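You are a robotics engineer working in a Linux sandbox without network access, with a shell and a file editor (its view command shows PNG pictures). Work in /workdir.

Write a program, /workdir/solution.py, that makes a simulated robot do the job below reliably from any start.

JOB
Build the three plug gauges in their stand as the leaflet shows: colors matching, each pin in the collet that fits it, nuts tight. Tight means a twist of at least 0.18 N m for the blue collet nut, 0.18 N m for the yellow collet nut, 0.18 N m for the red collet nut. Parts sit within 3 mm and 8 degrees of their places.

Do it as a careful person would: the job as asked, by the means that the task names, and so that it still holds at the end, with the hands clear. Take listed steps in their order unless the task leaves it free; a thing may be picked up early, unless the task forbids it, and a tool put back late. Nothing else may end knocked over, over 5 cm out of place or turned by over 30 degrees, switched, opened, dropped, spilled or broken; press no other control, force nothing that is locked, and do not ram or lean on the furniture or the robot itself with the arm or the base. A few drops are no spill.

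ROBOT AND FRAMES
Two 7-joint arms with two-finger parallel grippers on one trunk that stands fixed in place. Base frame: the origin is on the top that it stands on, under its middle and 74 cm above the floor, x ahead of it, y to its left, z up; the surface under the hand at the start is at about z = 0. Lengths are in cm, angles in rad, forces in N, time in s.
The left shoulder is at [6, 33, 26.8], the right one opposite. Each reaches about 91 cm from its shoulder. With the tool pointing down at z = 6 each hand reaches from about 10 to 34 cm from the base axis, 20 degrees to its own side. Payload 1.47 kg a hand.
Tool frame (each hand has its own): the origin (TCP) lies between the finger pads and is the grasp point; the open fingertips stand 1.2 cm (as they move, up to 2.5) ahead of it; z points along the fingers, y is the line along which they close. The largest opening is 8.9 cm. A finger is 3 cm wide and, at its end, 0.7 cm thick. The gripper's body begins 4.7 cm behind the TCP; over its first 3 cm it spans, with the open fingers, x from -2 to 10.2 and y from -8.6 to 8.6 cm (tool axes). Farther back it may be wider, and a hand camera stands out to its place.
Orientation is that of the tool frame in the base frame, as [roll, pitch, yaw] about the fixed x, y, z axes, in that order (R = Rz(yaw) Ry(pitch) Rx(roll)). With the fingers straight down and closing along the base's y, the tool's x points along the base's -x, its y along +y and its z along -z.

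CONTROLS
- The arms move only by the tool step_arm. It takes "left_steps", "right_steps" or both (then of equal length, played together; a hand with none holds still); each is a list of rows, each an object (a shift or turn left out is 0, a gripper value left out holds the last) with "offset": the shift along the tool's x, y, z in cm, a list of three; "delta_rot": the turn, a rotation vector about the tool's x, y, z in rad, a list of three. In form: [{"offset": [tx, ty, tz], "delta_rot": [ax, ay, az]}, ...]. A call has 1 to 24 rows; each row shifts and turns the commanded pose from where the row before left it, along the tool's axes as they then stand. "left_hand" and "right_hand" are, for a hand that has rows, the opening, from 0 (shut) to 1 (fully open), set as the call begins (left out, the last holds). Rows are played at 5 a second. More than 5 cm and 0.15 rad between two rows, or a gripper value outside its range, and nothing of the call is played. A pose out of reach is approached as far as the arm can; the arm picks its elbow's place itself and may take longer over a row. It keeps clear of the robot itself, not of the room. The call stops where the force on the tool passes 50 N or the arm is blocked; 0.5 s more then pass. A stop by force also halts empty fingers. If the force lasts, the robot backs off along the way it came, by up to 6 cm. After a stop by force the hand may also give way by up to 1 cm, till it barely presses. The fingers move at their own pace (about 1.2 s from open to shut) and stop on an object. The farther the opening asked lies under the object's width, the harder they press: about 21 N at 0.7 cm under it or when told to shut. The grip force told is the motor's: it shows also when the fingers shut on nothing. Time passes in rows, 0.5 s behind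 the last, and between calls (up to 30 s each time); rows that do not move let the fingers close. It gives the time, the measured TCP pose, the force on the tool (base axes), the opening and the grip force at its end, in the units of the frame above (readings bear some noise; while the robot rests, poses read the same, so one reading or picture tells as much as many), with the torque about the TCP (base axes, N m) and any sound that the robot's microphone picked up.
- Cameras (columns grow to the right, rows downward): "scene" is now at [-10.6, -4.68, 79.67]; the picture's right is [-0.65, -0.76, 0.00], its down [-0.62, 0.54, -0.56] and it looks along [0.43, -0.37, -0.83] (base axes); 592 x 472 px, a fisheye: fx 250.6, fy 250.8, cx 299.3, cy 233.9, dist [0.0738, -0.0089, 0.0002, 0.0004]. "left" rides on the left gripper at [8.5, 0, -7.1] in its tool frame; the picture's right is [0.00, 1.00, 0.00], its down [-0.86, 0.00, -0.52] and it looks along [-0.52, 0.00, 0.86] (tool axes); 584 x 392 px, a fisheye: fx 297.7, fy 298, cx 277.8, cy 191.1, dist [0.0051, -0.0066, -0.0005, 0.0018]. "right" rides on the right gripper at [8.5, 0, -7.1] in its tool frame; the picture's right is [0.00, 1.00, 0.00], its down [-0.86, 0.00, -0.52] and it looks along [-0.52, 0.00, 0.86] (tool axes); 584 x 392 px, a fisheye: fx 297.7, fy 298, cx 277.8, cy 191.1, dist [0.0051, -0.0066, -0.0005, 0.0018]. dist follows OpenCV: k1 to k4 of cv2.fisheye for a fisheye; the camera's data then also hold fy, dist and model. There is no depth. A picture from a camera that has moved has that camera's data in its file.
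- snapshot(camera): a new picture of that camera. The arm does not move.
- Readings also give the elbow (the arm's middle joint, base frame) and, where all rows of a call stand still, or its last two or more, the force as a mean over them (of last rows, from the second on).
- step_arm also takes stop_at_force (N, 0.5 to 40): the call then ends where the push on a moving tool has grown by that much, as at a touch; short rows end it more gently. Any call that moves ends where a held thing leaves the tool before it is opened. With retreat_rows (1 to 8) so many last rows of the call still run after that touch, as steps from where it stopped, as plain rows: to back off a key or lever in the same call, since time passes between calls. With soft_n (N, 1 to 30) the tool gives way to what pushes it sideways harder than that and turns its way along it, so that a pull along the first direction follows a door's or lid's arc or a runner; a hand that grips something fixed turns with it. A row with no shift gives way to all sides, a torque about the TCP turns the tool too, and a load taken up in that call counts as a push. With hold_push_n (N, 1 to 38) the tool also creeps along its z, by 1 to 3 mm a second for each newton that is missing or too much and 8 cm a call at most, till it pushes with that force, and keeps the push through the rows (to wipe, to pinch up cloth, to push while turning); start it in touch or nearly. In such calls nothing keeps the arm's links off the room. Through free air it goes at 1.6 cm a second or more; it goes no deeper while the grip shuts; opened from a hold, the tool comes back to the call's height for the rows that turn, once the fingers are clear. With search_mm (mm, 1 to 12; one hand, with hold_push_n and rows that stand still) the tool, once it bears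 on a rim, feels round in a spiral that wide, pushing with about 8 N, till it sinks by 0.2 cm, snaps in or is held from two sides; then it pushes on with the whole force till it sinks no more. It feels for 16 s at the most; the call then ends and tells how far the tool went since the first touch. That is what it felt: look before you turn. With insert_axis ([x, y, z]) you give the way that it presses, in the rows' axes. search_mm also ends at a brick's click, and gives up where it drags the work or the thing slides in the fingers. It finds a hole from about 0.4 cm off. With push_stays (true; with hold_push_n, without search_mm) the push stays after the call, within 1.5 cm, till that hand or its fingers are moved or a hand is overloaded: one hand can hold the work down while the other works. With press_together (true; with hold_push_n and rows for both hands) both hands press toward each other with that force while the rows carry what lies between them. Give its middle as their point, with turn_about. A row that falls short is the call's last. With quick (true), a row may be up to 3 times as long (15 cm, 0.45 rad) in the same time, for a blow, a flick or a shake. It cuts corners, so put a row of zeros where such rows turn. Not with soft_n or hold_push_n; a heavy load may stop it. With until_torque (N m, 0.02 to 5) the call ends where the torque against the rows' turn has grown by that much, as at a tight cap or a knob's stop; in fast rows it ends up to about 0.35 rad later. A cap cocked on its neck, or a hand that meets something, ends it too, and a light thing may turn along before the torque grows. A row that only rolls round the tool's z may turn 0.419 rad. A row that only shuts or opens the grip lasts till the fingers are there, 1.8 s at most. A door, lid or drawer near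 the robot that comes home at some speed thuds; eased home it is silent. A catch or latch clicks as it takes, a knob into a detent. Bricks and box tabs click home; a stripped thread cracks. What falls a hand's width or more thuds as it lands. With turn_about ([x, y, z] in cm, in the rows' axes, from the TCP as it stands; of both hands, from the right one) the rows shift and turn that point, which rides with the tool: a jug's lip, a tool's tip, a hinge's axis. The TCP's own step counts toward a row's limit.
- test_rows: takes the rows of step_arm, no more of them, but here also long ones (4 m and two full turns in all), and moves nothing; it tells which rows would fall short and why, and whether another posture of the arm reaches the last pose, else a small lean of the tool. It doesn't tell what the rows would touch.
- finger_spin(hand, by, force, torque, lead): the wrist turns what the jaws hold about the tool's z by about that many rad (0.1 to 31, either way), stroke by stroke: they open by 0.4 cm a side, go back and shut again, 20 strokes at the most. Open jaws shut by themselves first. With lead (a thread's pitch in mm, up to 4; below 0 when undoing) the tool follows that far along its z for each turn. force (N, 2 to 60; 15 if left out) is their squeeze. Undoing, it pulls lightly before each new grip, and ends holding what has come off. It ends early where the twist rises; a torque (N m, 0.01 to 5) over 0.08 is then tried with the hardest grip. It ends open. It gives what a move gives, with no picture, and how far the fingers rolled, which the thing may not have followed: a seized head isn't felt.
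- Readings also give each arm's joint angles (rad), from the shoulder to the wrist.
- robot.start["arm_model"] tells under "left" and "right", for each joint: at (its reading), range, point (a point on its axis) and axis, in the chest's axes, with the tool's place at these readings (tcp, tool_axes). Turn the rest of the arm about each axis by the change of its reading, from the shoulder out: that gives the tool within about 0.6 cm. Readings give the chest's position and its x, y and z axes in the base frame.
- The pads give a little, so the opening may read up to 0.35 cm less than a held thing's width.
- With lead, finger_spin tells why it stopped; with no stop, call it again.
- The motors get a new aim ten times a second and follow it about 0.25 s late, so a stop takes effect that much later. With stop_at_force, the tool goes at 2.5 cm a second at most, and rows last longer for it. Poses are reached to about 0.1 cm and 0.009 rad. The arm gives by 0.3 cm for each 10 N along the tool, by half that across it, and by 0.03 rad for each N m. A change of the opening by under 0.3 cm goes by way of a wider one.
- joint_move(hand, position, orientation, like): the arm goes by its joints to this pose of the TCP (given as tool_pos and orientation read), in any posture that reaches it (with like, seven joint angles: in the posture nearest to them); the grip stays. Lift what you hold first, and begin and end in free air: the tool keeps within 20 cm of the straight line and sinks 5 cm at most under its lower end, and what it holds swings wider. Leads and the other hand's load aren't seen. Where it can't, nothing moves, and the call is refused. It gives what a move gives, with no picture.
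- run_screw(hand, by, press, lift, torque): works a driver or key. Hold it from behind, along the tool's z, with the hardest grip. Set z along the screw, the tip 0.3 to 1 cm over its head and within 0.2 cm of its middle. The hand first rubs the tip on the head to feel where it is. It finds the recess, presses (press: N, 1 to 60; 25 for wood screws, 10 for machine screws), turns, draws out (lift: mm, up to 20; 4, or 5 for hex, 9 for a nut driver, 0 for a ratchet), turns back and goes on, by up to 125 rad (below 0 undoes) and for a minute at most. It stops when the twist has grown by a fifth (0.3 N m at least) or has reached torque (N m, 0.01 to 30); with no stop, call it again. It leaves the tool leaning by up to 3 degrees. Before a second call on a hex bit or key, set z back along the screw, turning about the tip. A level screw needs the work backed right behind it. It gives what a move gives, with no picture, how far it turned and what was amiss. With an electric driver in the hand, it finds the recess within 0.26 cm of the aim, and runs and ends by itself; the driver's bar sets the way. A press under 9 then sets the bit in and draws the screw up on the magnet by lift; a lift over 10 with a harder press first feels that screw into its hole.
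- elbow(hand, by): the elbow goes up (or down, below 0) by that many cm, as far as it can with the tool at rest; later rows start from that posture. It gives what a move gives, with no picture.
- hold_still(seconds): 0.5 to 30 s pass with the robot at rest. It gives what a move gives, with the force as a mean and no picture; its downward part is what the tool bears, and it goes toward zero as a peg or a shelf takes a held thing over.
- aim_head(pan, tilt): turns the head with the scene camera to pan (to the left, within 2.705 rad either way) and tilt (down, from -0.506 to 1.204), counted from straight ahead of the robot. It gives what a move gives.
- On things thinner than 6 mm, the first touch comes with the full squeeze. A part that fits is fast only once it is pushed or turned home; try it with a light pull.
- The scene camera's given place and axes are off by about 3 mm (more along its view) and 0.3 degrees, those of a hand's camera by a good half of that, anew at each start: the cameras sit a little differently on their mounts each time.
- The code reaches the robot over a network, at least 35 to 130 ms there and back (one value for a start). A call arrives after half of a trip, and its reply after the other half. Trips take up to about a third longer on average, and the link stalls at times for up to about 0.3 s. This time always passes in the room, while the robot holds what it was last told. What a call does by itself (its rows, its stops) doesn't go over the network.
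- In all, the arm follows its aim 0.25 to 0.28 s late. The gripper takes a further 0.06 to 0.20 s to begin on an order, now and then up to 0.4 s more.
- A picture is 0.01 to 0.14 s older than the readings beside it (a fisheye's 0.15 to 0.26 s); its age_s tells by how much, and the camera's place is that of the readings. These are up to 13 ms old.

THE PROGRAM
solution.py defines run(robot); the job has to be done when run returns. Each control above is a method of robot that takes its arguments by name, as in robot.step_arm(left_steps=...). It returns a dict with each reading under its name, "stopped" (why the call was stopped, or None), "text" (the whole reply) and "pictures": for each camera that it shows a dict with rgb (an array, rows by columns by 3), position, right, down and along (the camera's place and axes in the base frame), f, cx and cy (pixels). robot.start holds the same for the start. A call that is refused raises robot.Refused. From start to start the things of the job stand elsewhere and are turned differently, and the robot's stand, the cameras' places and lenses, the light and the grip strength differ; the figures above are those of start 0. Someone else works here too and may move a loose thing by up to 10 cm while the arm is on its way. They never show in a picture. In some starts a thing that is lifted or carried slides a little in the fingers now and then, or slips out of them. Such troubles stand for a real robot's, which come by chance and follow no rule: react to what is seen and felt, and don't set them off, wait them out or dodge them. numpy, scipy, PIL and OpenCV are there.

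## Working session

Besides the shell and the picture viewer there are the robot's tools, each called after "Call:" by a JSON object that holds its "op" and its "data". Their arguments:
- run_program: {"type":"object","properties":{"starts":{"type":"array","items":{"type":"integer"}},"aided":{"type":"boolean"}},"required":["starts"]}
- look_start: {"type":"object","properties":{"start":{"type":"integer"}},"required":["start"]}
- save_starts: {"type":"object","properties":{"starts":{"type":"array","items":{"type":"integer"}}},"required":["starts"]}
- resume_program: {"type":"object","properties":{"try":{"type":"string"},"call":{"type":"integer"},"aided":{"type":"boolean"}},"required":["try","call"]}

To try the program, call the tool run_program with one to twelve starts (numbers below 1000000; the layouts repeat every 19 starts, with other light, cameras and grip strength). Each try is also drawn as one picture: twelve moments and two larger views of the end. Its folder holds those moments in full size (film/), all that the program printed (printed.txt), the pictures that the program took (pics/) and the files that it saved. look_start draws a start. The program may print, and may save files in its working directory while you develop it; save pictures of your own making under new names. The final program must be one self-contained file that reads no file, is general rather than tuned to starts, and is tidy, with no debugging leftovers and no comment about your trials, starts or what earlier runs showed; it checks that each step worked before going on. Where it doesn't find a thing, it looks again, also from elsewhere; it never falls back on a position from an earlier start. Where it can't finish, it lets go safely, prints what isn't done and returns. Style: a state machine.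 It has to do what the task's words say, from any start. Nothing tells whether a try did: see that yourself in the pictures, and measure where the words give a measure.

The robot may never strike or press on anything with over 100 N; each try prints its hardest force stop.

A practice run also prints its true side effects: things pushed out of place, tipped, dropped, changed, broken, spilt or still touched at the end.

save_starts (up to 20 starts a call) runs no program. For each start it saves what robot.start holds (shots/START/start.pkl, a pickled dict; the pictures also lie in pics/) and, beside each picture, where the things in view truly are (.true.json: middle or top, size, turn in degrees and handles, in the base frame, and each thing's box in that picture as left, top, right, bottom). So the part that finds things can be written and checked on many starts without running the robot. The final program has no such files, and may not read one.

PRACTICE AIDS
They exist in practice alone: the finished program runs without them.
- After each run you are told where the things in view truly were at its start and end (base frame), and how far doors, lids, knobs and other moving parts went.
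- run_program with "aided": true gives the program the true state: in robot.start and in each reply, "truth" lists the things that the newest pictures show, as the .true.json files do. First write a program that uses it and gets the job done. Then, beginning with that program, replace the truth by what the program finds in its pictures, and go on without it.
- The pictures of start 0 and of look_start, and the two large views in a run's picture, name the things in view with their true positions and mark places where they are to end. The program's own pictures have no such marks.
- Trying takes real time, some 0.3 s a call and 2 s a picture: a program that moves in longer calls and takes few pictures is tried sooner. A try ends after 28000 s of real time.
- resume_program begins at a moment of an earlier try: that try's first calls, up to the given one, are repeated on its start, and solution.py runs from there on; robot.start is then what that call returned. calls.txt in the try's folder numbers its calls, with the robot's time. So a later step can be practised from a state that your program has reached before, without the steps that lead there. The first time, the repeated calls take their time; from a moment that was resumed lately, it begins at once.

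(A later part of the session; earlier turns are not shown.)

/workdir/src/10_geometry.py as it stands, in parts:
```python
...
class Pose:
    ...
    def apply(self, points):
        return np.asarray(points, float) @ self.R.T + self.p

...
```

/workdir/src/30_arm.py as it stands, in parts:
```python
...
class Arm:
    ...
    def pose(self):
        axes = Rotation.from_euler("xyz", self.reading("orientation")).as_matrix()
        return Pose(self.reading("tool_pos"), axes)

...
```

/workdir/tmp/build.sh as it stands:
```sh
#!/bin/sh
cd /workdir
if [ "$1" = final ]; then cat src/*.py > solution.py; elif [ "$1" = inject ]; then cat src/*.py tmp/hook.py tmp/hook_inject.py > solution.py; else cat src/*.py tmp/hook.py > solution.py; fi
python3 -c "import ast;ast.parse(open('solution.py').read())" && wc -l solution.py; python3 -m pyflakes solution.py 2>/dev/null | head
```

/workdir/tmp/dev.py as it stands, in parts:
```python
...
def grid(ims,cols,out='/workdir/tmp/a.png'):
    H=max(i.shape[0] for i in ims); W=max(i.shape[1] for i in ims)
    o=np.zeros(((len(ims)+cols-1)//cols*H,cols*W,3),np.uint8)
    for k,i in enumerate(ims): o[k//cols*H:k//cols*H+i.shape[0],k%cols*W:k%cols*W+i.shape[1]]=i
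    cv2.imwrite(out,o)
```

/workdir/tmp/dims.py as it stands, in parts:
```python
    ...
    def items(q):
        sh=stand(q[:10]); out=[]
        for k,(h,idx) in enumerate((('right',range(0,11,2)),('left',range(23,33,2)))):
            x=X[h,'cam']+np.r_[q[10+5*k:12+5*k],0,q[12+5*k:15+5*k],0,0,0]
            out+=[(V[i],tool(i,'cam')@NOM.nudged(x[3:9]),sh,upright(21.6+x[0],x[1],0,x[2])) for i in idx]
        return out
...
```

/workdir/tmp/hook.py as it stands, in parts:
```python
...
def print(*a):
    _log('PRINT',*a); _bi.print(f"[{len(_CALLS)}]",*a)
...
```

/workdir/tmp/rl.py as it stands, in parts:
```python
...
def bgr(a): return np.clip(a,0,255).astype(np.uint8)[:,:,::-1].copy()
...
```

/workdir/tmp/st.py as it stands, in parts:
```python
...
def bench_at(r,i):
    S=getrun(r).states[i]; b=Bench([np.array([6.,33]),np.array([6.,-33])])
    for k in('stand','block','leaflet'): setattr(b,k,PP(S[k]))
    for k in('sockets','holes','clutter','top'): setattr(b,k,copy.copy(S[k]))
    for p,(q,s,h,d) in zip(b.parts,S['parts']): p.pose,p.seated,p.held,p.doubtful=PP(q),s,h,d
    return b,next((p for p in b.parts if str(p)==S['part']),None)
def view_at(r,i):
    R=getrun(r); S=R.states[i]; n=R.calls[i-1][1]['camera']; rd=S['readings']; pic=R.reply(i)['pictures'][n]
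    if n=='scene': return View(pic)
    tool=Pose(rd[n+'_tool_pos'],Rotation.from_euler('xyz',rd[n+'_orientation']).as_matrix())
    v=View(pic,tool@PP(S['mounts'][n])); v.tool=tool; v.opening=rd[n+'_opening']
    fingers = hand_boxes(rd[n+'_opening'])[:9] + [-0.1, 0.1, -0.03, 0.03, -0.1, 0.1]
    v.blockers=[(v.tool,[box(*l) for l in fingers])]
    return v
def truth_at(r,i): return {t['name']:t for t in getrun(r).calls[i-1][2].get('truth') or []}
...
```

```bash
cd /workdir && sed -n 270,530p src/60_job.py
```

```text
                free = clearance(things, densely([pick, self.arm.pose]), hand_boxes(self.arm.opening), -1.0) > 0.05
                if not free or part.apart(planned, part.pose) > 0.8 or planned.angle_to(part.pose) > 0.15:
                    break
                if last:
                    return self.grasp
                self.arm.move([self.over_top(2.0)], stride=2.5)
        raise Trouble("it does not stay in one place")

    def grasp(self):
        arm, bench, part = self.arm, self.bench, self.part
        pick = part.pose @ self.hold
        arm.settle(self.over_top(0.7), 0.12)
        if arm.play(arm.rows([pick], 0.5), stop_at_force=6):
            if arm.pose.p[2] > pick.p[2] + 0.3:
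                raise Trouble("the fingers meet something on the way down")
            pick = pick.at_height(arm.pose.p[2] + 0.05)
        arm.settle(pick)
        arm.grip(0.0)
        offset = arm.pose.local(part.pose.p) - self.hold.inverse().p
        self.hold = self.hold @ Pose(-offset * [1, 0, 1])
        if not self.fits_fingers(0.11 if bench.in_block(part) else 0.33):
            if bench.in_block(part) and arm.opening < 0.4:
                del bench.holes[part.colour]
                part.pose = None
            raise Trouble(f"the fingers shut on {arm.opening:.2f} cm")
        part.held, part.leads = True, [part.pose.p]
        arm.move([pick.shifted(z=LIFT)], stride=0.5)
        if bench.in_block(part):
            del bench.holes[part.colour]
        return self.carry

    def fits_fingers(self, tolerance=0.33):
        """Whether the opening is the part's width; a handle may have rolled from its corners to its flats."""
        holds = [self.hold] + [upright(0, 0, 0, np.pi / 6) @ self.hold] * bool(self.part.sides)
        self.hold = min(holds, key=lambda hold: abs(self.arm.opening - self.part.width(hold)))
        return abs(self.arm.opening - self.part.width(self.hold)) < tolerance

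    def measure_hold(self):
        """Sees how the part sits between the fingers; returns the picture."""
        part, picture = self.part, self.arm.look()
        if not self.fits_fingers():
            raise Trouble("it has slipped in the fingers")
        view, pads = self.bench.screened(picture, [part]), Pose([0, 0, fingertips(self.arm.opening) - 0.5])
        inside = pads.inverse() @ self.hold.inverse()

        def held(x):
            return pads.nudged([x[0], x[1], x[2], 0, x[3], 0]) @ inside

        def arrange(x):
            return [(view, view.pose, part.shape, view.tool @ held(x))]

        down = -view.tool.R[2]
        fits = [Fit(arrange, [0.1, 0.05, 0.1, 0.02], (3, 2, 2))]
        fits += [Fit(arrange, [0.15 + abs(down[0]), 0.05, 0.15 + abs(down[2]), 0.08], start=[*down * slide, 0])
                 for slide in np.arange(0.2, 2.1, 0.3)]
        fit = next(fit for fit in fits if all(fit.support > other.support - 0.05 for other in fits))
        if fit.support < 0.3:
            raise Trouble("it does not sit in the fingers as it should")
        self.hold, part.pose = held(fit.x).inverse(), view.tool @ held(fit.x)
        return picture

    # ---- states: placing it

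    def tool_at(self, z):
        """The tool's pose that puts the held part's foot at this height over its target."""
        return self.target.at_height(z) @ self.hold

    def foot(self):
        return (self.arm.pose @ self.hold.inverse()).p[2]

    def carry(self):
        part = self.part
        self.measure_hold()
        for _, target in [] if part in self.hemmed else seatings(self.bench, self.arm, part, self.hold)[:6]:
            self.target = target
            if self.travel(self.arm, self.tool_at(part.mouth + 1.5), then=[target @ self.hold]):
                return self.insert
        return self.set_down

    def aim(self, view):
        """Sets the target on what the part goes into, as the hand sees that."""
        bench = self.bench
        shapes = [(bench.screened(view, [part]), part.shape, part.pose)
                  for part in bench.gauge(self.part.colour) if part.seated]
        shapes.append((bench.screened(view, []), STAND, bench.stand))
        fit = Fit(lambda x: [(view, view.pose, shape, pose.shifted(*x)) for view, shape, pose in shapes],
                  [0.1, 0.1], (4, 3, 2))
        if fit.support < 0.4:
            raise Trouble("its place does not look as it should")
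        self.target = Pose(bench.socket(self.part.colour).shifted(*fit.x).p, self.target.R)

    def insert(self):
        """Lowers the part into its gauge as far as the fingers let it, feeling for the way in if it bears on a rim."""
        arm, part = self.arm, self.part
        arm.settle(self.tool_at(part.mouth + 1.5), 0.15)
        self.aim(self.measure_hold())
        depth = deepest(self.bench, part, self.hold)
        if depth is None:
            return self.set_down
        arm.settle(self.tool_at(part.mouth + 0.4), 0.05)
        down, home = (-arm.pose.R[2]).tolist(), depth == part.seat
        for attempt in range(3):
            if attempt:
                arm.play([STILL] * 3, hold_push_n=6, search_mm=1 + 2 * attempt, insert_axis=down)
            if self.foot() > depth + 0.15:
                arm.shift([0, 0, depth - 0.4 * home - self.foot()], stride=0.25, stop_at_force=4)
            if self.foot() < depth + 0.25:
                break
        if home:
            arm.play([STILL] * 4, hold_push_n=7, insert_axis=down)
        if not self.fits_fingers():
            raise Trouble("it has slipped in the fingers")
        if self.foot() > depth + 0.3:
            raise Trouble(f"it stays {self.foot() - depth:.1f} cm too high")
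        self.let_go(self.target.at_height(depth))
        return self.confirm if home else self.press

    def let_go(self, pose):
        """Opens the fingers from a part that has this pose, and rises clear of it."""
        arm, part = self.arm, self.part
        arm.grip(min(arm.opening + SLACK, MAX_OPENING))
        part.held, part.pose, self.hold = False, pose, pose.inverse() @ arm.pose
        arm.move([self.over_top(0.5)], stride=1.0)
        arm.move([arm.pose.shifted(z=3)], stride=2.0)

    def confirm(self):
        part = self.part
        z = self.bench.in_gauge(part, [self.arm.look()])
        if z is None or z > part.seat + 0.4 and part.name == "nut":
            raise Trouble("it is not seen in its place")
        if z > part.seat + 0.4:
            return self.press
        part.seated, part.tried = True, []
        return self.choose

    def press(self):
        """Pushes a part that stands in its gauge home with the shut fingertips, and feels that it is there."""
        part = self.part
        tool = self.stand_over(part.seat + part.height + fingertips(0.0), 0.0)
        arm, above = self.arm, part.mouth - part.seat
        arm.grip(0.0)
        arm.settle(tool.shifted(z=above), 0.12)
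        if arm.shift([0, 0, -above - 0.5], stride=0.25, stop_at_force=4):
            arm.play([STILL] * 4, hold_push_n=7)
        above = arm.pose.p[2] - tool.p[2]
        arm.move([arm.pose.shifted(z=4)], stride=1.0)
        if abs(above) > 0.3:
            raise Trouble(f"its top is {above:+.1f} cm from where it should be")
        part.seated, part.pose = True, self.bench.socket(part.colour, part.seat)
        return self.choose

    def set_down(self):
        """Puts the held part on an open place from which it can be taken straight to its gauge."""
        bench, part = self.bench, self.part
        obstacles, plain = bench.obstacles(without=[part]), [style for style in STYLES if style[2:] == (0, SLACK)]
        targets = []
        for target in set_downs(bench, self.arm, part, self.hold):
            if len(targets) < 12 and all(part.apart(target, other) > part.height / 2 for other in targets):
                targets.append(target)

        def promising(target):
            pose = part.resting(target.R, target.apply(part.middle) * [1, 1, 0])
            way = next(ways(bench, self.arms, part, pose, obstacles, styles=plain), None)
            return way is not None and bool(way.targets)

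        for target in itertools.chain(filter(promising, targets), targets):
            if self.travel(self.arm, (target @ self.hold).shifted(z=LIFT), then=[target @ self.hold]):
                break
        else:
            raise Trouble("there is no place to put it down")
        self.arm.shift([0, 0, -LIFT - 0.1], stride=0.3, stop_at_force=3)
        self.let_go(target)
        if part in self.hemmed:
            self.hemmed.remove(part)
        part.doubtful, part.leads = True, [target.p]
        part.setbacks += 1
        return self.choose

    def tighten(self):
        bench, part = self.bench, self.part
        width = np.ptp(part.corners[:, 1])
        tool = self.stand_over(part.pose.p[2] + part.pinch - 1 + fingertips(width), width + SLACK, stroke=2.1)
        arm = self.arm
        arm.settle(tool.shifted(z=2.5), 0.12)
        arm.move([tool], stride=0.5, stop_at_force=6)
        arm.settle(tool)
        if part.tried:
            self.link("finger_spin", hand=arm.name, by=-1.5, force=30, lead=-10 * PITCH)
        turned, stopped = 0.0, None
        while turned < 32 and not stopped:
            reply = self.link("finger_spin", hand=arm.name, by=4 * np.pi, force=15, torque=TWIST, lead=10 * PITCH)
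            turned, stopped = turned + max(reply["fingers rolled"], 1.0), reply["stopped"]
        arm.move([arm.pose.shifted(z=2.5)], stride=1.0, opening=width + SLACK)
        arm.move([arm.pose.shifted(z=4)], stride=2.0)
        z = bench.in_gauge(part, [arm.look()])
        if z is None:
            part.seated = False
            raise Trouble("it is not seen in its place")
        part.pose = part.pose.at_height(z)
        if "torque asked" not in (stopped or "") or z > NUT_HOME + 0.25:
            raise Trouble("it has not come tight")
        self.tight.add(part)
        return self.choose

    # ---- states: setbacks and the end

    def recover(self):
        """Tries again with a part that is still held; else gets clear and looks everything over."""
        arm, part = self.arm, self.part
        if part:
            part.setbacks += 1
            part.doubtful = not part.seated and not self.bench.in_block(part)
        if self.laden and arm.opening < 0.4:
            part.held = False
            part.leads.insert(0, arm.pose.p * [1, 1, 0])
            if not self.bench.in_block(part):
                part.pose, part.doubtful = None, True
        elif part and arm:
            part.tried.append(arm.pose)
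        if self.laden and part.setbacks < PATIENCE:
            self.bench.holes.pop(part.colour if part.name == "pin" else None, None)
            arm.shift([0, 0, LIFT], stride=1.0)
            return self.carry if part.setbacks % 3 else self.set_down
        self.withdraw()
        return self.survey

    def withdraw(self):
        """Lowers whatever is held till it rests, opens the fingers and lifts the hand."""
        arm = self.arm
        if self.laden:
            arm.shift([0, 0, -self.part.floor(arm.pose @ self.hold.inverse())], stride=0.5, stop_at_force=4)
            self.part.held, self.part.pose = False, None
        if arm:
            if 0.4 < arm.opening and arm.reading("finger_force") > 3:
                arm.grip(min(arm.opening + SLACK, MAX_OPENING))
            arm.shift([0, 0, np.clip(22 - arm.pose.p[2], 0.1, 12)], stride=1.5)

    def finish(self):
        with contextlib.suppress(Trouble):
            self.withdraw()
        for arm in self.arms:
            with contextlib.suppress(Trouble):
                self.park(arm)

    def report(self):
        undone = [f"the {part} is not in its place" for part in self.bench.parts if not part.seated]
        undone += [f"the {part} is not tight" for part in self.bench.parts
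                   if part.name == "nut" and part.seated and part not in self.tight]
        print("Not done: " + "; ".join(undone) if undone else "All three gauges are built and their nuts are tight.")


def run(robot):
    Job(robot).run()
```

```bash
cd /workdir && cat tmp/t49.py; cat tmp/st.py; cat tmp/hook.py; cat tmp/hook_inject.py; cat tmp/lg.sh; ls runs
```

```text
src=open('/workdir/tmp/t47.py').read()
exec(src.split("def sides")[0]); exec("def groups"+src.split("def groups")[1].split("if __name__")[0])
SAT=float(os.environ.get('SAT',.02))
def sides(view, img, axis_points, axis, radius):
    across = radius * unit(np.cross(axis, axis_points - view.pose.p))
    a, b = view.project(axis_points + across), view.project(axis_points - across)
    n = unit(a - b)
    ev=[]; cl=[]
    for px in (a, b):
        g = view.sample(img, px)
        gn = np.abs(np.sum(g[...,:2] * n, -1)); gt = np.abs(g[...,0]*n[...,1]-g[...,1]*n[...,0])
        ev.append(np.clip((gn - gt) / SAT, 0, 1)); cl.append(g[...,2] * view.inside(px))
    c=np.minimum(*cl)
    return np.array([(np.minimum(*ev)*c).mean(-1), c.mean(-1)])
LABEL=box(-3.9,-2.7,-2.7,2.8,1.2,1.22)
def find_pin(b, sights, part, place):
    imgs=[]
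    for s in sights:
        s=s.afresh(); s.tints={'c':np.ones_like(s.strange)}
        for pose,solids in b.robot+s.view.blockers+[(b.stand,STAND.solids)]+[(b.socket(c),[LABEL]) for c in BORES]+[(p.pose,p.shape.solids) for p in b.parts if p.pose and p is not part]:
            s.strike(['c'],solids,pose)
        imgs.append(np.dstack([*np.gradient(np.log(cv2.GaussianBlur(s.view.rgb.mean(axis=2),(0,0),1.0)+10))[::-1],s.tints['c']]).astype(np.float32))
    spots=b.footing(place+lattice(-10,10,-10,10,.15).reshape(-1,3))
    things=spatial.cKDTree(b.obstacles(without=[part]))
    r=BORES[part.colour]/2; found=[]
    for axes in [np.eye(3)]+[part.lying(y) for y in np.arange(0,np.pi,.09)]:
        pose=part.resting(axes,np.zeros(3)); ax=pose.apply(np.outer(np.linspace(.7,5.9,9),[0,0,1]))
        sp=spots if standing(pose) else spots[spots[:,2]>0]
        if not len(sp): continue
        P=sp[:,None]+ax
        ev,cl=np.mean([sides(s.view,im,P,axes[:,2],r) for s,im in zip(sights,imgs)],0)
        sc=ev/np.maximum(cl,.55)
        for k in np.argsort(-sc)[:40]:
            if things.query(P[k])[0].min()>r-.1: found.append((sc[k],pose.shifted(*sp[k]))); break
    return best_first(found)
if __name__=='__main__':
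  for r in ALL[int(sys.argv[1])::2]:
    if not r.startswith(('018','019')): continue
    done=[]
    for c,g in groups(r):
        b,part=bench_at(r,g[-1]); T=[truth_at(r,i).get(tname(part)) for i in g]; t=next((t for t in T if t),None)
        near=t is not None and np.abs(np.array(t['centre'][:2])-c).max()<9
        if near and t['centre'][2]<1: near=False
        key=(tuple(np.round(c/3)),t and tuple(t['centre']))
        if key in done or (not near and len(done)>7): continue
        done.append(key)
        S=[Sight(view_at(r,i)) for i in g]; t0=time.time()
        F=find_pin(b,S,part,np.r_[c,0]); s=''
        for sc,pose in F[:1]+[f for f in F if standing(f[1])]:
            sup=[]
            for V in ([b.screened(x.view,[part]) for x in S],[b.screened(x.view_of(part),[part]) for x in S]):
                q,su=fit_part(V,part,pose,[1,1,0,0,0,1],3); sup.append(su)
            e=np.linalg.norm(q.apply(part.middle)-t['centre']) if t else 99
            s+=f' | {"UP" if standing(q) else "  "} {sc:.2f} sup {sup[0]:.2f} {sup[1]:.2f} e {e:4.1f}'
        print(r[-2:],g[0],len(g),'NEAR %3d z%.1f'%(t['tilt'],t['centre'][2]) if near else '             ',s,f'{time.time()-t0:.0f}s',flush=True)
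exec(open('/workdir/tmp/rl.py').read().split("if __name__")[0])
def tname(p): return {'blue':'thin','yellow':'medium','red':'thick'}[p.colour]+' gauge pin' if p.name=='pin' else {'handle':'%s gauge handle','collet':'%s collet','nut':'%s collet nut'}[p.name]%p.colour
_RS={}
def getrun(r):
    if r not in _RS: R=Run(r); R.states=pickle.load(open(R.dir+'/states.pkl','rb')); _RS[r]=R
    return _RS[r]
def PP(a): return None if a is None else Pose(*a)
def bench_at(r,i):
    S=getrun(r).states[i]; b=Bench([np.array([6.,33]),np.array([6.,-33])])
    for k in('stand','block','leaflet'): setattr(b,k,PP(S[k]))
    for k in('sockets','holes','clutter','top'): setattr(b,k,copy.copy(S[k]))
    for p,(q,s,h,d) in zip(b.parts,S['parts']): p.pose,p.seated,p.held,p.doubtful=PP(q),s,h,d
    return b,next((p for p in b.parts if str(p)==S['part']),None)
def view_at(r,i):
    R=getrun(r); S=R.states[i]; n=R.calls[i-1][1]['camera']; rd=S['readings']; pic=R.reply(i)['pictures'][n]
    if n=='scene': return View(pic)
    tool=Pose(rd[n+'_tool_pos'],Rotation.from_euler('xyz',rd[n+'_orientation']).as_matrix())
    v=View(pic,tool@PP(S['mounts'][n])); v.tool=tool; v.opening=rd[n+'_opening']
    fingers = hand_boxes(rd[n+'_opening'])[:9] + [-0.1, 0.1, -0.03, 0.03, -0.1, 0.1]
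    v.blockers=[(v.tool,[box(*l) for l in fingers])]
    return v
def truth_at(r,i): return {t['name']:t for t in getrun(r).calls[i-1][2].get('truth') or []}
def shots(r,*names): return [i for i,S in getrun(r).states.items() if any(n in S['stack'] for n in names)]
def arms_at(r,i):
    R=getrun(r); link=Link(Fake(R)); arms=[Arm(link,n) for n in('left','right')]; link.readings=R.states[i]['readings']
    for a in arms: a.mount=PP(R.states[i]['mounts'][a.name])
    return arms
ALL=sorted(os.path.basename(os.path.dirname(f)) for f in glob.glob('/workdir/runs/*/states.pkl'))


# ---- DEV HOOK
import sys as _sys, pickle as _pickle, traceback as _tb, builtins as _bi
np.set_printoptions(precision=2,suppress=True,linewidth=200)
_LOG=[]; _SUP=[]; _CALLS=[]; _J=[None]; _TRUTH={}
def _log(*a): _LOG.append(f"[{len(_CALLS)}] "+' '.join(str(x) for x in a))
def print(*a):
    _log('PRINT',*a); _bi.print(f"[{len(_CALLS)}]",*a)
def _tname(p): return {'blue':'thin','yellow':'medium','red':'thick'}[p.colour]+' gauge pin' if p.name=='pin' else {'handle':'%s gauge handle','collet':'%s collet','nut':'%s collet nut'}[p.name]%p.colour
_STATES={}
def _pp(p): return None if p is None else (p.p.copy(),p.R.copy())
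def _dump(j):
    b=j.bench; f=_sys._getframe(2); stack=[]
    while f: stack.append(f.f_code.co_name); f=f.f_back
    return dict(stand=_pp(b.stand),block=_pp(b.block),leaflet=_pp(b.leaflet),sockets=dict(b.sockets),holes=dict(b.holes),clutter=b.clutter,top=b.top,
        parts=[(_pp(p.pose),p.seated,p.held,p.doubtful) for p in b.parts],part=j.part and str(j.part),hold=_pp(j.hold),mounts={a.name:_pp(a.mount) for a in j.arms},
        stack=[n for n in stack if hasattr(Job,n)],readings={k:v for k,v in j.link.readings.items() if k not in('pictures','text','truth')})
_lc=Link.__call__
def _call(self,control,**k):
    try: r=_lc(self,control,**k)
    except Trouble as t:
        _CALLS.append((control,k,str(t))); raise
    _CALLS.append((control,k,dict(r,pictures={n:{a:b for a,b in p.items() if a!='rgb'} for n,p in (r.get('pictures') or {}).items()})))
    j=_J[0]
    if r.get('sound') or 'thud' in r['text'] or 'heard' in r['text']: _log('   SOUND',[l for l in r['text'].split('\n') if 'thud' in l or 'sound' in l or 'heard' in l])
    if control=='snapshot':
        _STATES[len(_CALLS)]=_dump(j)
        T={t['name']:t for t in r.get('truth') or []}
        for n,t in T.items():
            o=_TRUTH.get(n)
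            if o and np.linalg.norm(np.subtract(o['centre'],t['centre']))>.25 and not (j.part and n==_tname(j.part) and j.part.held): _log('   MOVED',n,o['centre'],t['centre'],t['yaw'],t['tilt'])
            _TRUTH[n]=t
        if j.part and _tname(j.part) in T:
            t=T[_tname(j.part)]; s=''
            if j.part.held:
                P=j.arm.pose@j.hold.inverse(); s=f"heldoff {j.arm.pose.R.T@(np.array(t['centre'])-P.apply([0,0,j.part.height/2+.03]))}"
            _log('   true',t['centre'],t['yaw'],'tilt',t['tilt'],s)
    elif control!='test_rows' and j and j.arm:
        n=j.arm.name; o={a:b for a,b in k.items() if not a.endswith('_steps') and a!='insert_axis'}
        extra={a:b for a,b in r.items() if not a.startswith(('left','right','chest','head','text','truth','pictures','stop','t'))}
        if o or r['stopped'] or extra: _log('  ',control,o,r.get(n+'_tool_pos'),'F',r.get(n+'_ft_force'),'o',r.get(n+'_opening'),r.get(n+'_finger_force'),(r['stopped'] or '')[:150],extra or '')
    elif control=='test_rows' and 'every row is in reach' not in r['text']: _log('   test',r['text'][:130])
    return r
Link.__call__=_call
_fi=Fit.__init__
def _fit(self,*a,**k):
    _fi(self,*a,**k); f=_sys._getframe(1); _SUP.append(self.support)
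    while f.f_code.co_name in('fit_on_table','fit_part','<listcomp>','<genexpr>'): f=f.f_back
    if f.f_code.co_name not in('fit_block','find_stand','best_fit','refine','identify','rated','measure_hold'): _log('   fit',f.f_code.co_name,self.x,f'sup {self.support:.2f} seen {self.seen:.2f}')
Fit.__init__=_fit
_bf=best_fit
def best_fit(*a,**k):
    f=_bf(*a,**k); _log('   best',_sys._getframe(1).f_code.co_name,f.x,f'sup {f.support:.2f}'); return f
import time as _time
def _desc(part):
    p=part.pose
    return 'None' if p is None else f"{p.apply(part.middle)} yaw {np.degrees(p.yaw if standing(p) else heading(p)):.0f} tilt {np.degrees(np.arccos(np.clip(p.R[2,2],-1,1))):.0f}"
def _wrapb(name):
    f=getattr(Bench,name)
    def g(self,*a,**k):
        r=f(self,*a,**k)
        part=[x for x in a if isinstance(x,Part)]
        if name=='find_parts': _log('   find_parts doubtful',[str(p) for p in self.parts if p.doubtful])
        else: _log('  ',name,r,_desc(part[0]) if part else '')
        return r
    setattr(Bench,name,g)
for _n in 'refine identify in_gauge find_parts find_block'.split(): _wrapb(_n)
def _state(name):
    f=getattr(Job,name)
    def g(self,*a,**k):
        _J[0]=self; t0=_time.process_time()
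        if name not in('locate','plan','measure_hold','look_around'): _log(name.upper(),self.part or '',self.arm.name if self.arm else '',f"t={self.link.readings['t']}")
        if name in _INJECT: _INJECT[name](self)
        r=f(self,*a,**k)
        if name=='calibrate': _log('   hemmed',[str(p) for p in self.hemmed],self.bench.holes)
        if name=='measure_hold': _log('   hold',self.hold.p,f'lean {self.hold.lean:.3f}',np.array(_SUP[-8:]))
        if name=='plan' and r:
            r_=self.part.pose@self.hold; _log('   plan',self.arm.name,r_.p,f'yaw {r_.yaw:.2f} lean {r_.lean:.2f} hold {self.hold.p} {self.hold.lean:.2f} cpu {_time.process_time()-t0:.1f}')
        return r
    g.__name__=name; setattr(Job,name,g)
_INJECT={}
for _n in 'survey calibrate examine approach locate plan grasp carry insert confirm press tighten recover finish set_down make_room measure_hold look_around'.split():
    if hasattr(Job,_n): _state(_n)
def run(robot):
    try: Job(robot).run()
    except Exception: print(_tb.format_exc()[-900:])
    else: print('t',_J[0].link.readings['t'],'cpu',round(_time.process_time()))
    finally:
        _pickle.dump(_STATES,open('states.pkl','wb'))
        open('log.txt','w').write('\n'.join(_LOG)+'\n')
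        _pickle.dump((dict(robot.start,pictures={n:{a:b for a,b in p.items() if a!='rgb'} for n,p in robot.start['pictures'].items()}),_CALLS),open('calls.pkl','wb'))


# ---- DEV: own drops, to practise the recovery
_rng=[None]; _todo=[None]
_move=Arm.move
def _mv(self,goals,stride=4.0,rest=0,**o):
    j=_J[0]; f=_sys._getframe(2).f_code.co_name if _sys._getframe(1).f_code.co_name=='travel' else ''
    if _rng[0] is None:
        _rng[0]=np.random.default_rng(int(abs(np.sum(j.link.robot.start['pictures']['scene']['position']))*1000))
        _todo[0]=[f"{_rng[0].choice(list(BORES))} {n}" for n in _KINDS]
    if f=='carry' and str(j.part) in _todo[0] and j.part not in j.hemmed:
        _todo[0].remove(str(j.part)); rows=self.rows(goals,stride); k=int(_rng[0].uniform(*_SHARE)*len(rows))
        if k: self.play(rows[:k])
        _log('DROP',j.part,k,'of',len(rows),(self.pose@j.hold.inverse()).p); _bi.print('DROP',j.part,(self.pose@j.hold.inverse()).p)
        self.play(rows[k:k+3]+[STILL]*3,opening=self.opening+1.5); self.shift([0,0,9],stride=3); self.grip(0.0)
        raise Trouble('dropped on purpose')
    return _move(self,goals,stride,rest,**o)
Arm.move=_mv
_KINDS=['handle','collet','pin','nut']; _SHARE=(0.1,1.0)
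#!/bin/sh
# lg.sh RUN from to
f=$(ls -d /workdir/runs/*$1 | tail -1)/log.txt
awk -v a=$2 -v b=$3 '{n=substr($1,2)+0; if(n>=a&&n<=b) print}' $f | sed -e "s/'position.*'like[^}]*//" -e 's/\([0-9]\.[0-9][0-9][0-9]\)[0-9]*/\1/g' -e 's/; the commanded.*//' -e 's/hand would fall short//' -e 's/the force on the tool changed by as much as was asked/TOUCH/' | grep -v "fit rated\|find_parts\|aim_head\|hold_still\|joint_move\|_hand.: 1.0\|find_block\|step_arm {} .*stops so" | cut -c1-${W:-170}
002_start1
003_start9
004_start9
005_start9
006_start9
007_start9
008_start9
009_start9
010_start0
010_start1
011_start11
011_start14
011_start21
011_start22
011_start24
011_start26
011_start29
011_start32
011_start34
011_start4
011_start6
011_start8
012_start12
012_start16
012_start18
012_start28
012_start36
013_start7
014_start38
014_start39
014_start41
014_start46
014_start49
014_start52
015_start45
015_start47
015_start48
015_start50
016_start47
017_start38
017_start39
017_start46
017_start49
017_start52
017_start54
018_start59
018_start60
018_start61
018_start62
018_start63
018_start64
018_start67
018_start69
019_start60
019_start63
019_start64
019_start67
019_start69
019_start70
019_start72
019_start73
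019_start75
019_start76
```

```bash
cd /workdir && rm -rf old/src_v3 && cp -r src old/src_v3 && tmp/build.sh && cat tmp/rl.py | head -60; cat tmp/t47.py | sed -n 1,80p; cat tmp/t46.py; cat tmp/t32.py; cat tmp/t22.py
```

```text
1922 solution.py
exec(open('/workdir/tmp/dev.py').read())
import os
def rundir(r): return sorted(glob.glob(f'/workdir/runs/*{r}' if '_' in r else f'/workdir/runs/*_start{r}'))[-1]
def bgr(a): return np.clip(a,0,255).astype(np.uint8)[:,:,::-1].copy()
class Run:
    def __init__(s,r):
        s.dir=rundir(r); s.start,s.calls=pickle.load(open(s.dir+'/calls.pkl','rb'))
        files=sorted((f for f in glob.glob(s.dir+'/pics/*.png') if not os.path.basename(f).startswith('000')),key=lambda f:int(os.path.basename(f).split('_')[0]))
        s.files=dict(zip([i+1 for i,c in enumerate(s.calls) if c[0]=='snapshot'],files))
        for n,p in s.start['pictures'].items(): p['rgb']=cv2.imread(f'{s.dir}/pics/000_{n}.png')[:,:,::-1]
    def reply(s,i):
        c,k,r=s.calls[i-1]
        if c=='snapshot': r=dict(r,pictures={k['camera']:dict(r['pictures'][k['camera']],rgb=cv2.imread(s.files[i])[:,:,::-1])})
        return r
class End(BaseException): pass
class Fake:
    class Refused(Exception): pass
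    def __init__(s,run,until=10**9): s.run,s.start,s.i,s.until=run,run.start,0,until
    def __getattr__(s,name):
        def f(**k):
            if s.i>=min(s.until,len(s.run.calls)): raise End('until')
            s.i+=1
            if s.run.calls[s.i-1][0]!=name: raise End(f'diverged at {s.i}: {name} vs {s.run.calls[s.i-1][0]}')
            r=s.run.reply(s.i)
            if isinstance(r,str): raise s.Refused(r)
            return r
        return f
def replay(r,until):
    job=Job(Fake(Run(r),until))
    try: job.run()
    except End as e: print('END',e)
    return job
if __name__=='__main__':
    R=Run(sys.argv[1]); sc=float(os.environ.get('SC',1)); ims=[]
    for a in sys.argv[2:]:
        im=cv2.imread(R.files[int(a)]); im=((im/255)**.8*255).astype(np.uint8); im=cv2.resize(im,None,fx=sc,fy=sc,interpolation=cv2.INTER_CUBIC); cv2.putText(im,a,(5,20),0,.7,(0,255,0),2); ims.append(im)
    grid(ims,min(len(ims),int(3/sc+.3)))
exec(open('/workdir/tmp/st.py').read())
import time
def sides(view, slopes, axis_points, axis, radius):
    across = radius * unit(np.cross(axis, axis_points - view.pose.p))
    a, b = view.project(axis_points + across), view.project(axis_points - across)
    n = unit(a - b)
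    out=[]
    for px in (a, b):
        g = view.sample(slopes, px)
        gn = np.abs(np.sum(g * n, -1)); gt = np.abs(g[...,0]*n[...,1]-g[...,1]*n[...,0])
        out.append(np.clip((gn - gt) / SAT, 0, 1) * view.inside(px))
    return np.minimum(*out).mean(-1)
SAT=float(os.environ.get('SAT',.02))
def find_pin(b, sights, part, place):
    views=[s.view for s in sights]
    slopes=[np.dstack(np.gradient(np.log(cv2.GaussianBlur(v.rgb.mean(axis=2),(0,0),1.0)+10))[::-1]).astype(np.float32) for v in views]
    spots=b.footing(place+lattice(-8,8,-8,8,.15).reshape(-1,3))
    things=spatial.cKDTree(b.obstacles(without=[part]))
    r=BORES[part.colour]/2; found=[]
    for axes in [np.eye(3)]+[part.lying(y) for y in np.arange(0,np.pi,.09)]:
        pose=part.resting(axes,np.zeros(3)); ax=pose.apply(np.outer(np.linspace(.7,5.9,7),[0,0,1]))
        P=spots[:,None]+ax
        sc=np.mean([sides(v,s,P,axes[:,2],r) for v,s in zip(views,slopes)],0)
        for k in np.argsort(-sc)[:40]:
            if things.query(P[k])[0].min()>r-.1: found.append((sc[k],pose.shifted(*spots[k]))); break
    return best_first(found)
def groups(r):
    I=shots(r,'examine'); G=[]
    S=getrun(r).states
    for i in I:
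        if 'pin' not in (S[i]['part'] or ''): continue
        v=view_at(r,i); c=v.tool.apply([-5,0,0])[:2]
        if G and i-G[-1][1][-1]<9 and np.linalg.norm(G[-1][0]-c)<8 and len(G[-1][1])<3: G[-1][1].append(i)
        else: G.append((c,[i]))
    return G
if __name__=='__main__':
  for r in ALL[int(sys.argv[1])::2]:
    if not r.startswith(('018','019')): continue
    done=[]
    for c,g in groups(r):
        b,part=bench_at(r,g[-1]); T=[truth_at(r,i).get(tname(part)) for i in g]; t=next((t for t in T if t),None)
        near=t is not None and np.abs(np.array(t['centre'][:2])-c).max()<8
        key=(tuple(np.round(c/3)),t and tuple(t['centre']))
        if key in done or (not near and len(done)>5): continue
        done.append(key)
        S=[Sight(view_at(r,i)) for i in g]; t0=time.time()
        F=find_pin(b,S,part,np.r_[c,0]); s=''
        for sc,pose in F[:3]:
            sup=[]
            for V in ([b.screened(x.view,[part]) for x in S],[b.screened(x.view_of(part),[part]) for x in S]):
                q,su=fit_part(V,part,pose,1,3); sup.append(su)
            e=np.linalg.norm(q.apply(part.middle)-t['centre']) if t else 99
            s+=f' | {sc:.2f} sup {sup[0]:.2f} {sup[1]:.2f} e {e:.1f} fl {part.floor(q):.1f}'
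        print(r[-2:],g[0],len(g),'NEAR %3d z%.1f'%(t['tilt'],t['centre'][2]) if near else '            ',s,f'{time.time()-t0:.0f}s',flush=True)
exec(open('/workdir/tmp/st.py').read())
r='019_start73'; R=getrun(r)
for i in R.states:
    if 150<i<330:
        b,_=bench_at(r,i); p=b.gauge('blue')[3]; print(i,R.states[i]['stack'][-2:],p.pose.apply(p.middle),p.pose.R[2,2].round(2),p.doubtful,end='; ')
I=[i for i in R.states if 218<i<=238]
ims=[]
for i in I:
    b,_=bench_at(r,i); p=b.gauge('blue')[3]; v=view_at(r,i); S=b.unexplained([Sight(v)],[])
    print(i,rate(S,p,p.pose,around(1.0))[:2])
    ims.append(zoom(v,[27,-44,1],90,2,pts=v.project(p.pose.apply(p.shape.edges(p.pose.local(v.pose.p))[0][::2]))))
grid(ims,5)
exec(open('/workdir/tmp/st.py').read())
import time
for r in ALL:
    I=shots(r,'examine'); groups=[]
    for i in I:
        if groups and i-groups[-1][-1]<9: groups[-1].append(i)
        else: groups.append([i])
    for g in groups:
        b,p=bench_at(r,g[-1]); t=truth_at(r,g[-1]).get(tname(p))
        if not t or p.pose is None: continue
        t0=time.time(); ok=b.identify([Sight(view_at(r,i)) for i in g],p)
        print(r,g,p,ok,np.round(p.pose.apply(p.middle)-t['centre'],2),t['tilt'],round(np.degrees(np.arccos(np.clip(p.pose.R[2,2],-1,1)))),f'{time.time()-t0:.1f}s')
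exec(open('/workdir/tmp/dr.py').read())
import time
_r=Bench.guesses
for st in SETS:
    V=load(st)[:5]; T=L[st%19]; t0=time.time()
    S=[Sight(v) for v in V]
    b=Bench([(6,33),(6,-33)]); b.map_table(S); t1=time.time()-t0
    P=[p for p in b.parts if p.name!='pin']
    e=[np.nan if p.pose is None else np.linalg.norm(p.pose.apply(p.middle)[:2]-T[tname(p)]['centre'][:2]) for p in P]
    U=b.unexplained(S,[])
    sc=[np.nan if p.pose is None else rate(U,p,p.pose,around(.5))[0] for p in P]
    print(st,np.round(e,1),np.round(sc,2),''.join('D' if p.doubtful else '.' for p in P),len(b.clutter),f'{t1:.1f}s',[len(b.spots(U,t)) for t in(*BORES,'steel')])
```

```bash
cd /workdir && for r in 019_start60 019_start64 019_start70; do echo == $r; grep -n "PRINT\|DROP" runs/$r/log.txt | cut -c1-150 | head -24; done
```

```text
== 019_start60
30:[82] DROP blue handle 7 of 12 [26.62  8.63  5.29]
33:[86] PRINT carry (blue handle): dropped on purpose
298:[409] DROP blue collet 6 of 21 [24.27 16.86  7.94]
301:[413] PRINT carry (blue collet): dropped on purpose
431:[625] DROP blue pin 7 of 26 [ 26.63 -23.73   4.85]
434:[629] PRINT carry (blue pin): dropped on purpose
516:[774] PRINT approach (blue pin): it is not where it was
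676:[1045] PRINT examine (blue pin): it is nowhere to be seen
805:[1239] PRINT approach (blue pin): it is not where it was
952:[1493] PRINT approach (blue pin): it is not where it was
1189:[1790] DROP red nut 3 of 11 [ 30.   -11.27   9.11]
1193:[1794] PRINT carry (red nut): dropped on purpose
1237:[1875] PRINT grasp (red nut): the fingers meet something on the way down
1280:[1956] PRINT grasp (red nut): the fingers meet something on the way down
1323:[2038] PRINT grasp (red nut): the fingers meet something on the way down
1366:[2122] PRINT grasp (red nut): the fingers meet something on the way down
1476:[2289] PRINT Not done: the blue pin is not in its place; the blue nut is not in its place
1477:[2289] PRINT t 3807.6 cpu 461
== 019_start64
77:[132] DROP yellow handle 1 of 8 [16.31 -0.39  3.25]
80:[136] PRINT carry (yellow handle): dropped on purpose
111:[179] PRINT approach (yellow handle): it is not where it was
248:[398] DROP blue collet 8 of 29 [22.45  4.25 11.27]
252:[402] PRINT carry (blue collet): dropped on purpose
369:[564] DROP blue pin 13 of 19 [30.77 -3.77  9.67]
373:[568] PRINT carry (blue pin): dropped on purpose
540:[851] PRINT examine (blue pin): it is nowhere to be seen
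700:[1131] PRINT examine (blue pin): it is nowhere to be seen
849:[1401] PRINT examine (blue pin): it is nowhere to be seen
944:[1542] DROP yellow nut 21 of 22 [26.59 -4.79 15.25]
947:[1546] PRINT carry (yellow nut): dropped on purpose
1029:[1678] PRINT Not done: the blue pin is not in its place; the blue nut is not in its place
1030:[1678] PRINT t 2720.7 cpu 221
== 019_start70
32:[83] DROP blue handle 2 of 10 [34.87  2.54  3.91]
35:[87] PRINT carry (blue handle): dropped on purpose
182:[269] DROP blue collet 9 of 30 [17.12 20.74  5.97]
185:[273] PRINT carry (blue collet): dropped on purpose
268:[385] PRINT approach (blue collet): the right arm did not get there (out of reach)
275:[392] PRINT survey: the right arm did not get there (out of reach)
465:[668] DROP blue pin 24 of 28 [27.37  6.99 11.8 ]
468:[672] PRINT carry (blue pin): dropped on purpose
635:[956] PRINT examine (blue pin): it is nowhere to be seen
749:[1158] PRINT approach (blue pin): it is not where it was
787:[1234] PRINT approach (blue pin): it is not where it was
820:[1305] PRINT make_room (blue pin): no arm can take it
970:[1578] PRINT examine (blue pin): it is nowhere to be seen
1142:[1810] PRINT Not done: the blue pin is not in its place; the blue nut is not in its place
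1143:[1810] PRINT t 2859.0 cpu 264
```

```bash
cd /workdir && W=190 tmp/lg.sh 019_start60 1790 1960 | tail -50; echo; W=190 tmp/lg.sh 019_start70 360 400
```

```text
[1790] DROP red nut 3 of 11 [ 30.   -11.27   9.11]
[1791]    SOUND ['heard: thud']
[1791]    step_arm {'right_hand': 0.512} [26.77, -11.9, 16.84] F [-0.1, -0.1, -0.4] o 4.54 0.1  {'heard': 'thud'}
[1793]    step_arm {'right_hand': 0.0} [26.72, -11.83, 25.76] F [-0.5, -0.2, -1.1] o 0.01 22.7  
[1794] PRINT carry (red nut): dropped on purpose
[1794] RECOVER red nut right t=2898.0
[1795] SURVEY red nut right t=2898.9
[1801]    MOVED red collet nut [30.1, -11.3, 4.2] [27.1, -19.8, 1.6] 64.0 90
[1853] EXAMINE red nut right t=2988.3
[1855]    step_arm {'right_hand': 0.674} [32.3, -19.91, 16.87] F [0.0, 0.0, 0.0] o 5.97 0.0  
[1857]    true [27.1, -19.8, 1.6] 64.0 tilt 90 
[1859]    step_arm {'right_hand': 0.674} [22.94, -17.34, 17.35] F [0.1, -0.3, 0.5] o 5.97 0.1  
[1861]    true [27.1, -19.8, 1.6] 64.0 tilt 90 
[1863]    step_arm {'right_hand': 0.674} [26.21, -23.18, 17.11] F [0.4, -0.3, -0.6] o 5.97 0.1  
[1864]    step_arm {'right_hand': 0.674} [27.2, -24.89, 17.05] F [0.6, 0.1, -0.3] o 5.97 0.1  
[1866]    true [27.1, -19.8, 1.6] 64.0 tilt 90 
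[1866]    identify True [ 27.16 -19.82   1.58] yaw 154 tilt 90
[1866] APPROACH red nut right t=3014.7
[1868]    step_arm {'right_hand': 0.556} [26.95, -19.75, 14.99] F [0.3, 0.6, -0.2] o 4.94 0.0  
[1868]    plan right [ 26.93 -19.71   3.04] yaw 2.68 lean 0.00 hold [-0.    1.47  1.37] -1.57 cpu 4.2
[1870]    true [27.1, -19.8, 1.6] 64.0 tilt 90 
[1870]    refine 0.753 [ 27.17 -19.82   1.58] yaw 154 tilt 90
[1873]    true [27.1, -19.8, 1.6] 64.0 tilt 90 
[1873]    refine 0.710 [ 27.17 -19.8    1.58] yaw 155 tilt 90
[1873] GRASP red nut right t=3027.9
[1875]    step_arm {'stop_at_force': 6} [26.91, -19.64, 4.66] F [-0.3, -0.6, 2.1] o 4.94 0.6 stopped in row 5 (right hand): TOUCH
[1875] PRINT grasp (red nut): the fingers meet something on the way down
[1875] RECOVER red nut right t=3031.9
[1876] SURVEY red nut right t=3034.2
[1934] EXAMINE red nut right t=3124.1
[1936]    step_arm {'right_hand': 0.674} [32.18, -19.75, 16.92] F [0.2, 0.4, 0.2] o 5.95 0.1  
[1938]    true [27.1, -19.8, 1.6] 64.0 tilt 90 
[1940]    step_arm {'right_hand': 0.674} [22.74, -17.3, 17.06] F [0.4, -1.0, 0.3] o 5.95 0.2  
[1942]    true [27.1, -19.8, 1.6] 64.0 tilt 90 
[1944]    step_arm {'right_hand': 0.674} [26.32, -23.07, 16.97] F [-0.1, 0.3, 0.0] o 5.95 0.1  
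[1945]    step_arm {'right_hand': 0.674} [27.28, -24.86, 17.07] F [0.9, -0.5, 0.3] o 5.95 0.0  
[1947]    true [27.1, -19.8, 1.6] 64.0 tilt 90 
[1947]    identify True [ 27.17 -19.83   1.58] yaw 154 tilt 90
[1947] APPROACH red nut right t=3150.1
[1949]    step_arm {'right_hand': 0.556} [26.97, -19.71, 15.05] F [-0.2, -0.1, -0.2] o 4.97 0.1  
[1949]    plan right [ 26.94 -19.71   3.04] yaw 2.68 lean 0.00 hold [0.   1.47 1.37] -1.57 cpu 3.7
[1951]    true [27.1, -19.8, 1.6] 64.0 tilt 90 
[1951]    refine 0.740 [ 27.19 -19.82   1.58] yaw 155 tilt 90
[1954]    true [27.1, -19.8, 1.6] 64.0 tilt 90 
[1954]    refine 0.680 [ 27.16 -19.81   1.58] yaw 154 tilt 90
[1954] GRASP red nut right t=3163.0
[1956]    step_arm {'stop_at_force': 6} [26.96, -19.68, 4.67] F [0.1, -0.4, 2.0] o 4.97 0.6 stopped in row 5 (right hand): TOUCH
[1956] PRINT grasp (red nut): the fingers meet something on the way down
[1956] RECOVER red nut right t=3167.0
[1957] SURVEY red nut right t=3169.4

[360] EXAMINE blue collet right t=446.6
[366]    step_arm {'left_hand': 0.674} [28.89, 30.14, 16.94] F [0.4, 0.3, 0.1] o 5.99 0.2  
[368]    MOVED blue collet [16.3, 20.4, 4.1] [24.0, 29.9, 1.0] -146.0 83
[368]    true [24.0, 29.9, 1.0] -146.0 tilt 83 
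[370]    step_arm {'left_hand': 0.674} [24.04, 24.96, 16.97] F [0.3, -0.2, 0.0] o 5.99 0.0  
[372]    true [24.0, 29.9, 1.0] -146.0 tilt 83 
[374]    step_arm {'left_hand': 0.674} [24.49, 34.58, 17.08] F [0.0, -0.1, 0.4] o 5.99 0.1  
[375]    step_arm {'left_hand': 0.674} [24.05, 35.03, 17.04] F [-0.1, 0.2, -0.7] o 5.99 0.0  
[377]    true [24.0, 29.9, 1.0] -146.0 tilt 83 
[377]    identify True [24.07 29.86  0.96] yaw 121 tilt 83
[377] APPROACH blue collet left t=473.6
[382]    test right : row 16, 17 (row 16: the arm would meet the other arm; short by 0.0 cm and 0.471 rad; no clear posture
[384]    step_arm {'right_hand': 0.434} [24.18, 23.14, 18.9] F [0.2, 0.3, 0.9] o 3.87 0.0  
[385]    step_arm {'right_hand': 0.434} [23.58, 30.49, 18.34] F [-0.3, 0.0, -0.5] o 3.87 0.0  
[385] PRINT approach (blue collet): the right arm did not get there (out of reach)
[385] RECOVER blue collet right t=495.5
[386] SURVEY blue collet right t=497.3
[387]    test right : row 1 (row 1: the arm is stretched; short by 7.1 cm and 0.0 rad; another posture of the arm reaches t
[388]    test right : row 1 (row 1: the arm is stretched; short by 7.1 cm and 0.0 rad; another posture of the arm reaches t
[389]    test right : row 1 (row 1: the arm is stretched; short by 8.3 cm and 0.0 rad; another posture of the arm reaches t
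[390]    test right : row 1 (row 1: the arm is stretched; short by 10.2 cm and 0.0 rad; another posture of the arm reaches 
[392] PRINT survey: the right arm did not get there (out of reach)
[392] RECOVER  right t=500.6
[393] SURVEY  right t=501.4
```

```bash
cd /workdir && cat > tmp/t50.py <<'E'
exec(open('/workdir/tmp/st.py').read())
r='019_start60'
b,p=bench_at(r,1873); T=truth_at(r,1873)
for n,t in T.items(): print(n,t['centre'],t.get('yaw'),t.get('tilt'))
print(b.block.p,np.degrees(b.block.yaw)); 
for q in b.parts: print(q,None if q.pose is None else q.pose.apply(q.middle).round(1),q.doubtful,q.seated)
ims=[bgr(view_at(r,i).rgb) for i in (1857,1866,1870,1873)]
grid(ims,2)
E
python3 tmp/t50.py
```

```text
blue gauge handle [21.5, 3.0, 5.3] -90.0 0
blue collet [21.5, 3.0, 8.9] 120.0 0
thin gauge pin [26.5, -23.6, 3.2] -105.0 0
yellow gauge handle [21.5, -5.0, 5.3] -91.0 0
medium gauge pin [21.5, -5.0, 10.4] 15.0 0
red gauge handle [21.5, -13.0, 5.3] -90.0 0
red collet [21.5, -12.9, 8.9] 90.0 0
thick gauge pin [21.5, -12.9, 10.4] -119.0 0
blue collet nut [38.2, 2.1, 1.2] 26.0 0
yellow collet nut [21.5, -5.0, 9.5] -96.0 0
red collet nut [27.1, -19.8, 1.6] 64.0 90
pin block [30.2, -25.4, 1.3] -125.0 0
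leaflet [55.3, -11.7, 13.3] -88.0 0
calculator [56.5, -47.0, 1.0] -104.0 0
mug [57.5, 40.0, 4.8] 50.0 0
[ 30.157 -25.352   0.   ] -125.18561260490573
blue handle [21.5  3.   5.3] False True
yellow handle [21.5 -5.   5.3] False True
red handle [ 21.5 -13.    5.3] False True
blue collet [21.5  3.   8.8] False True
yellow collet [21.5 -5.   8.8] False True
red collet [ 21.5 -13.    8.8] False True
blue pin [56.2 38.1  0.4] True False
yellow pin [21.5 -5.  10.4] False True
red pin [ 21.5 -13.   10.4] False True
blue nut [38.2  2.2  1.1] False False
yellow nut [21.6 -5.   9.5] False True
red nut [ 27.2 -19.8   1.6] False False
```

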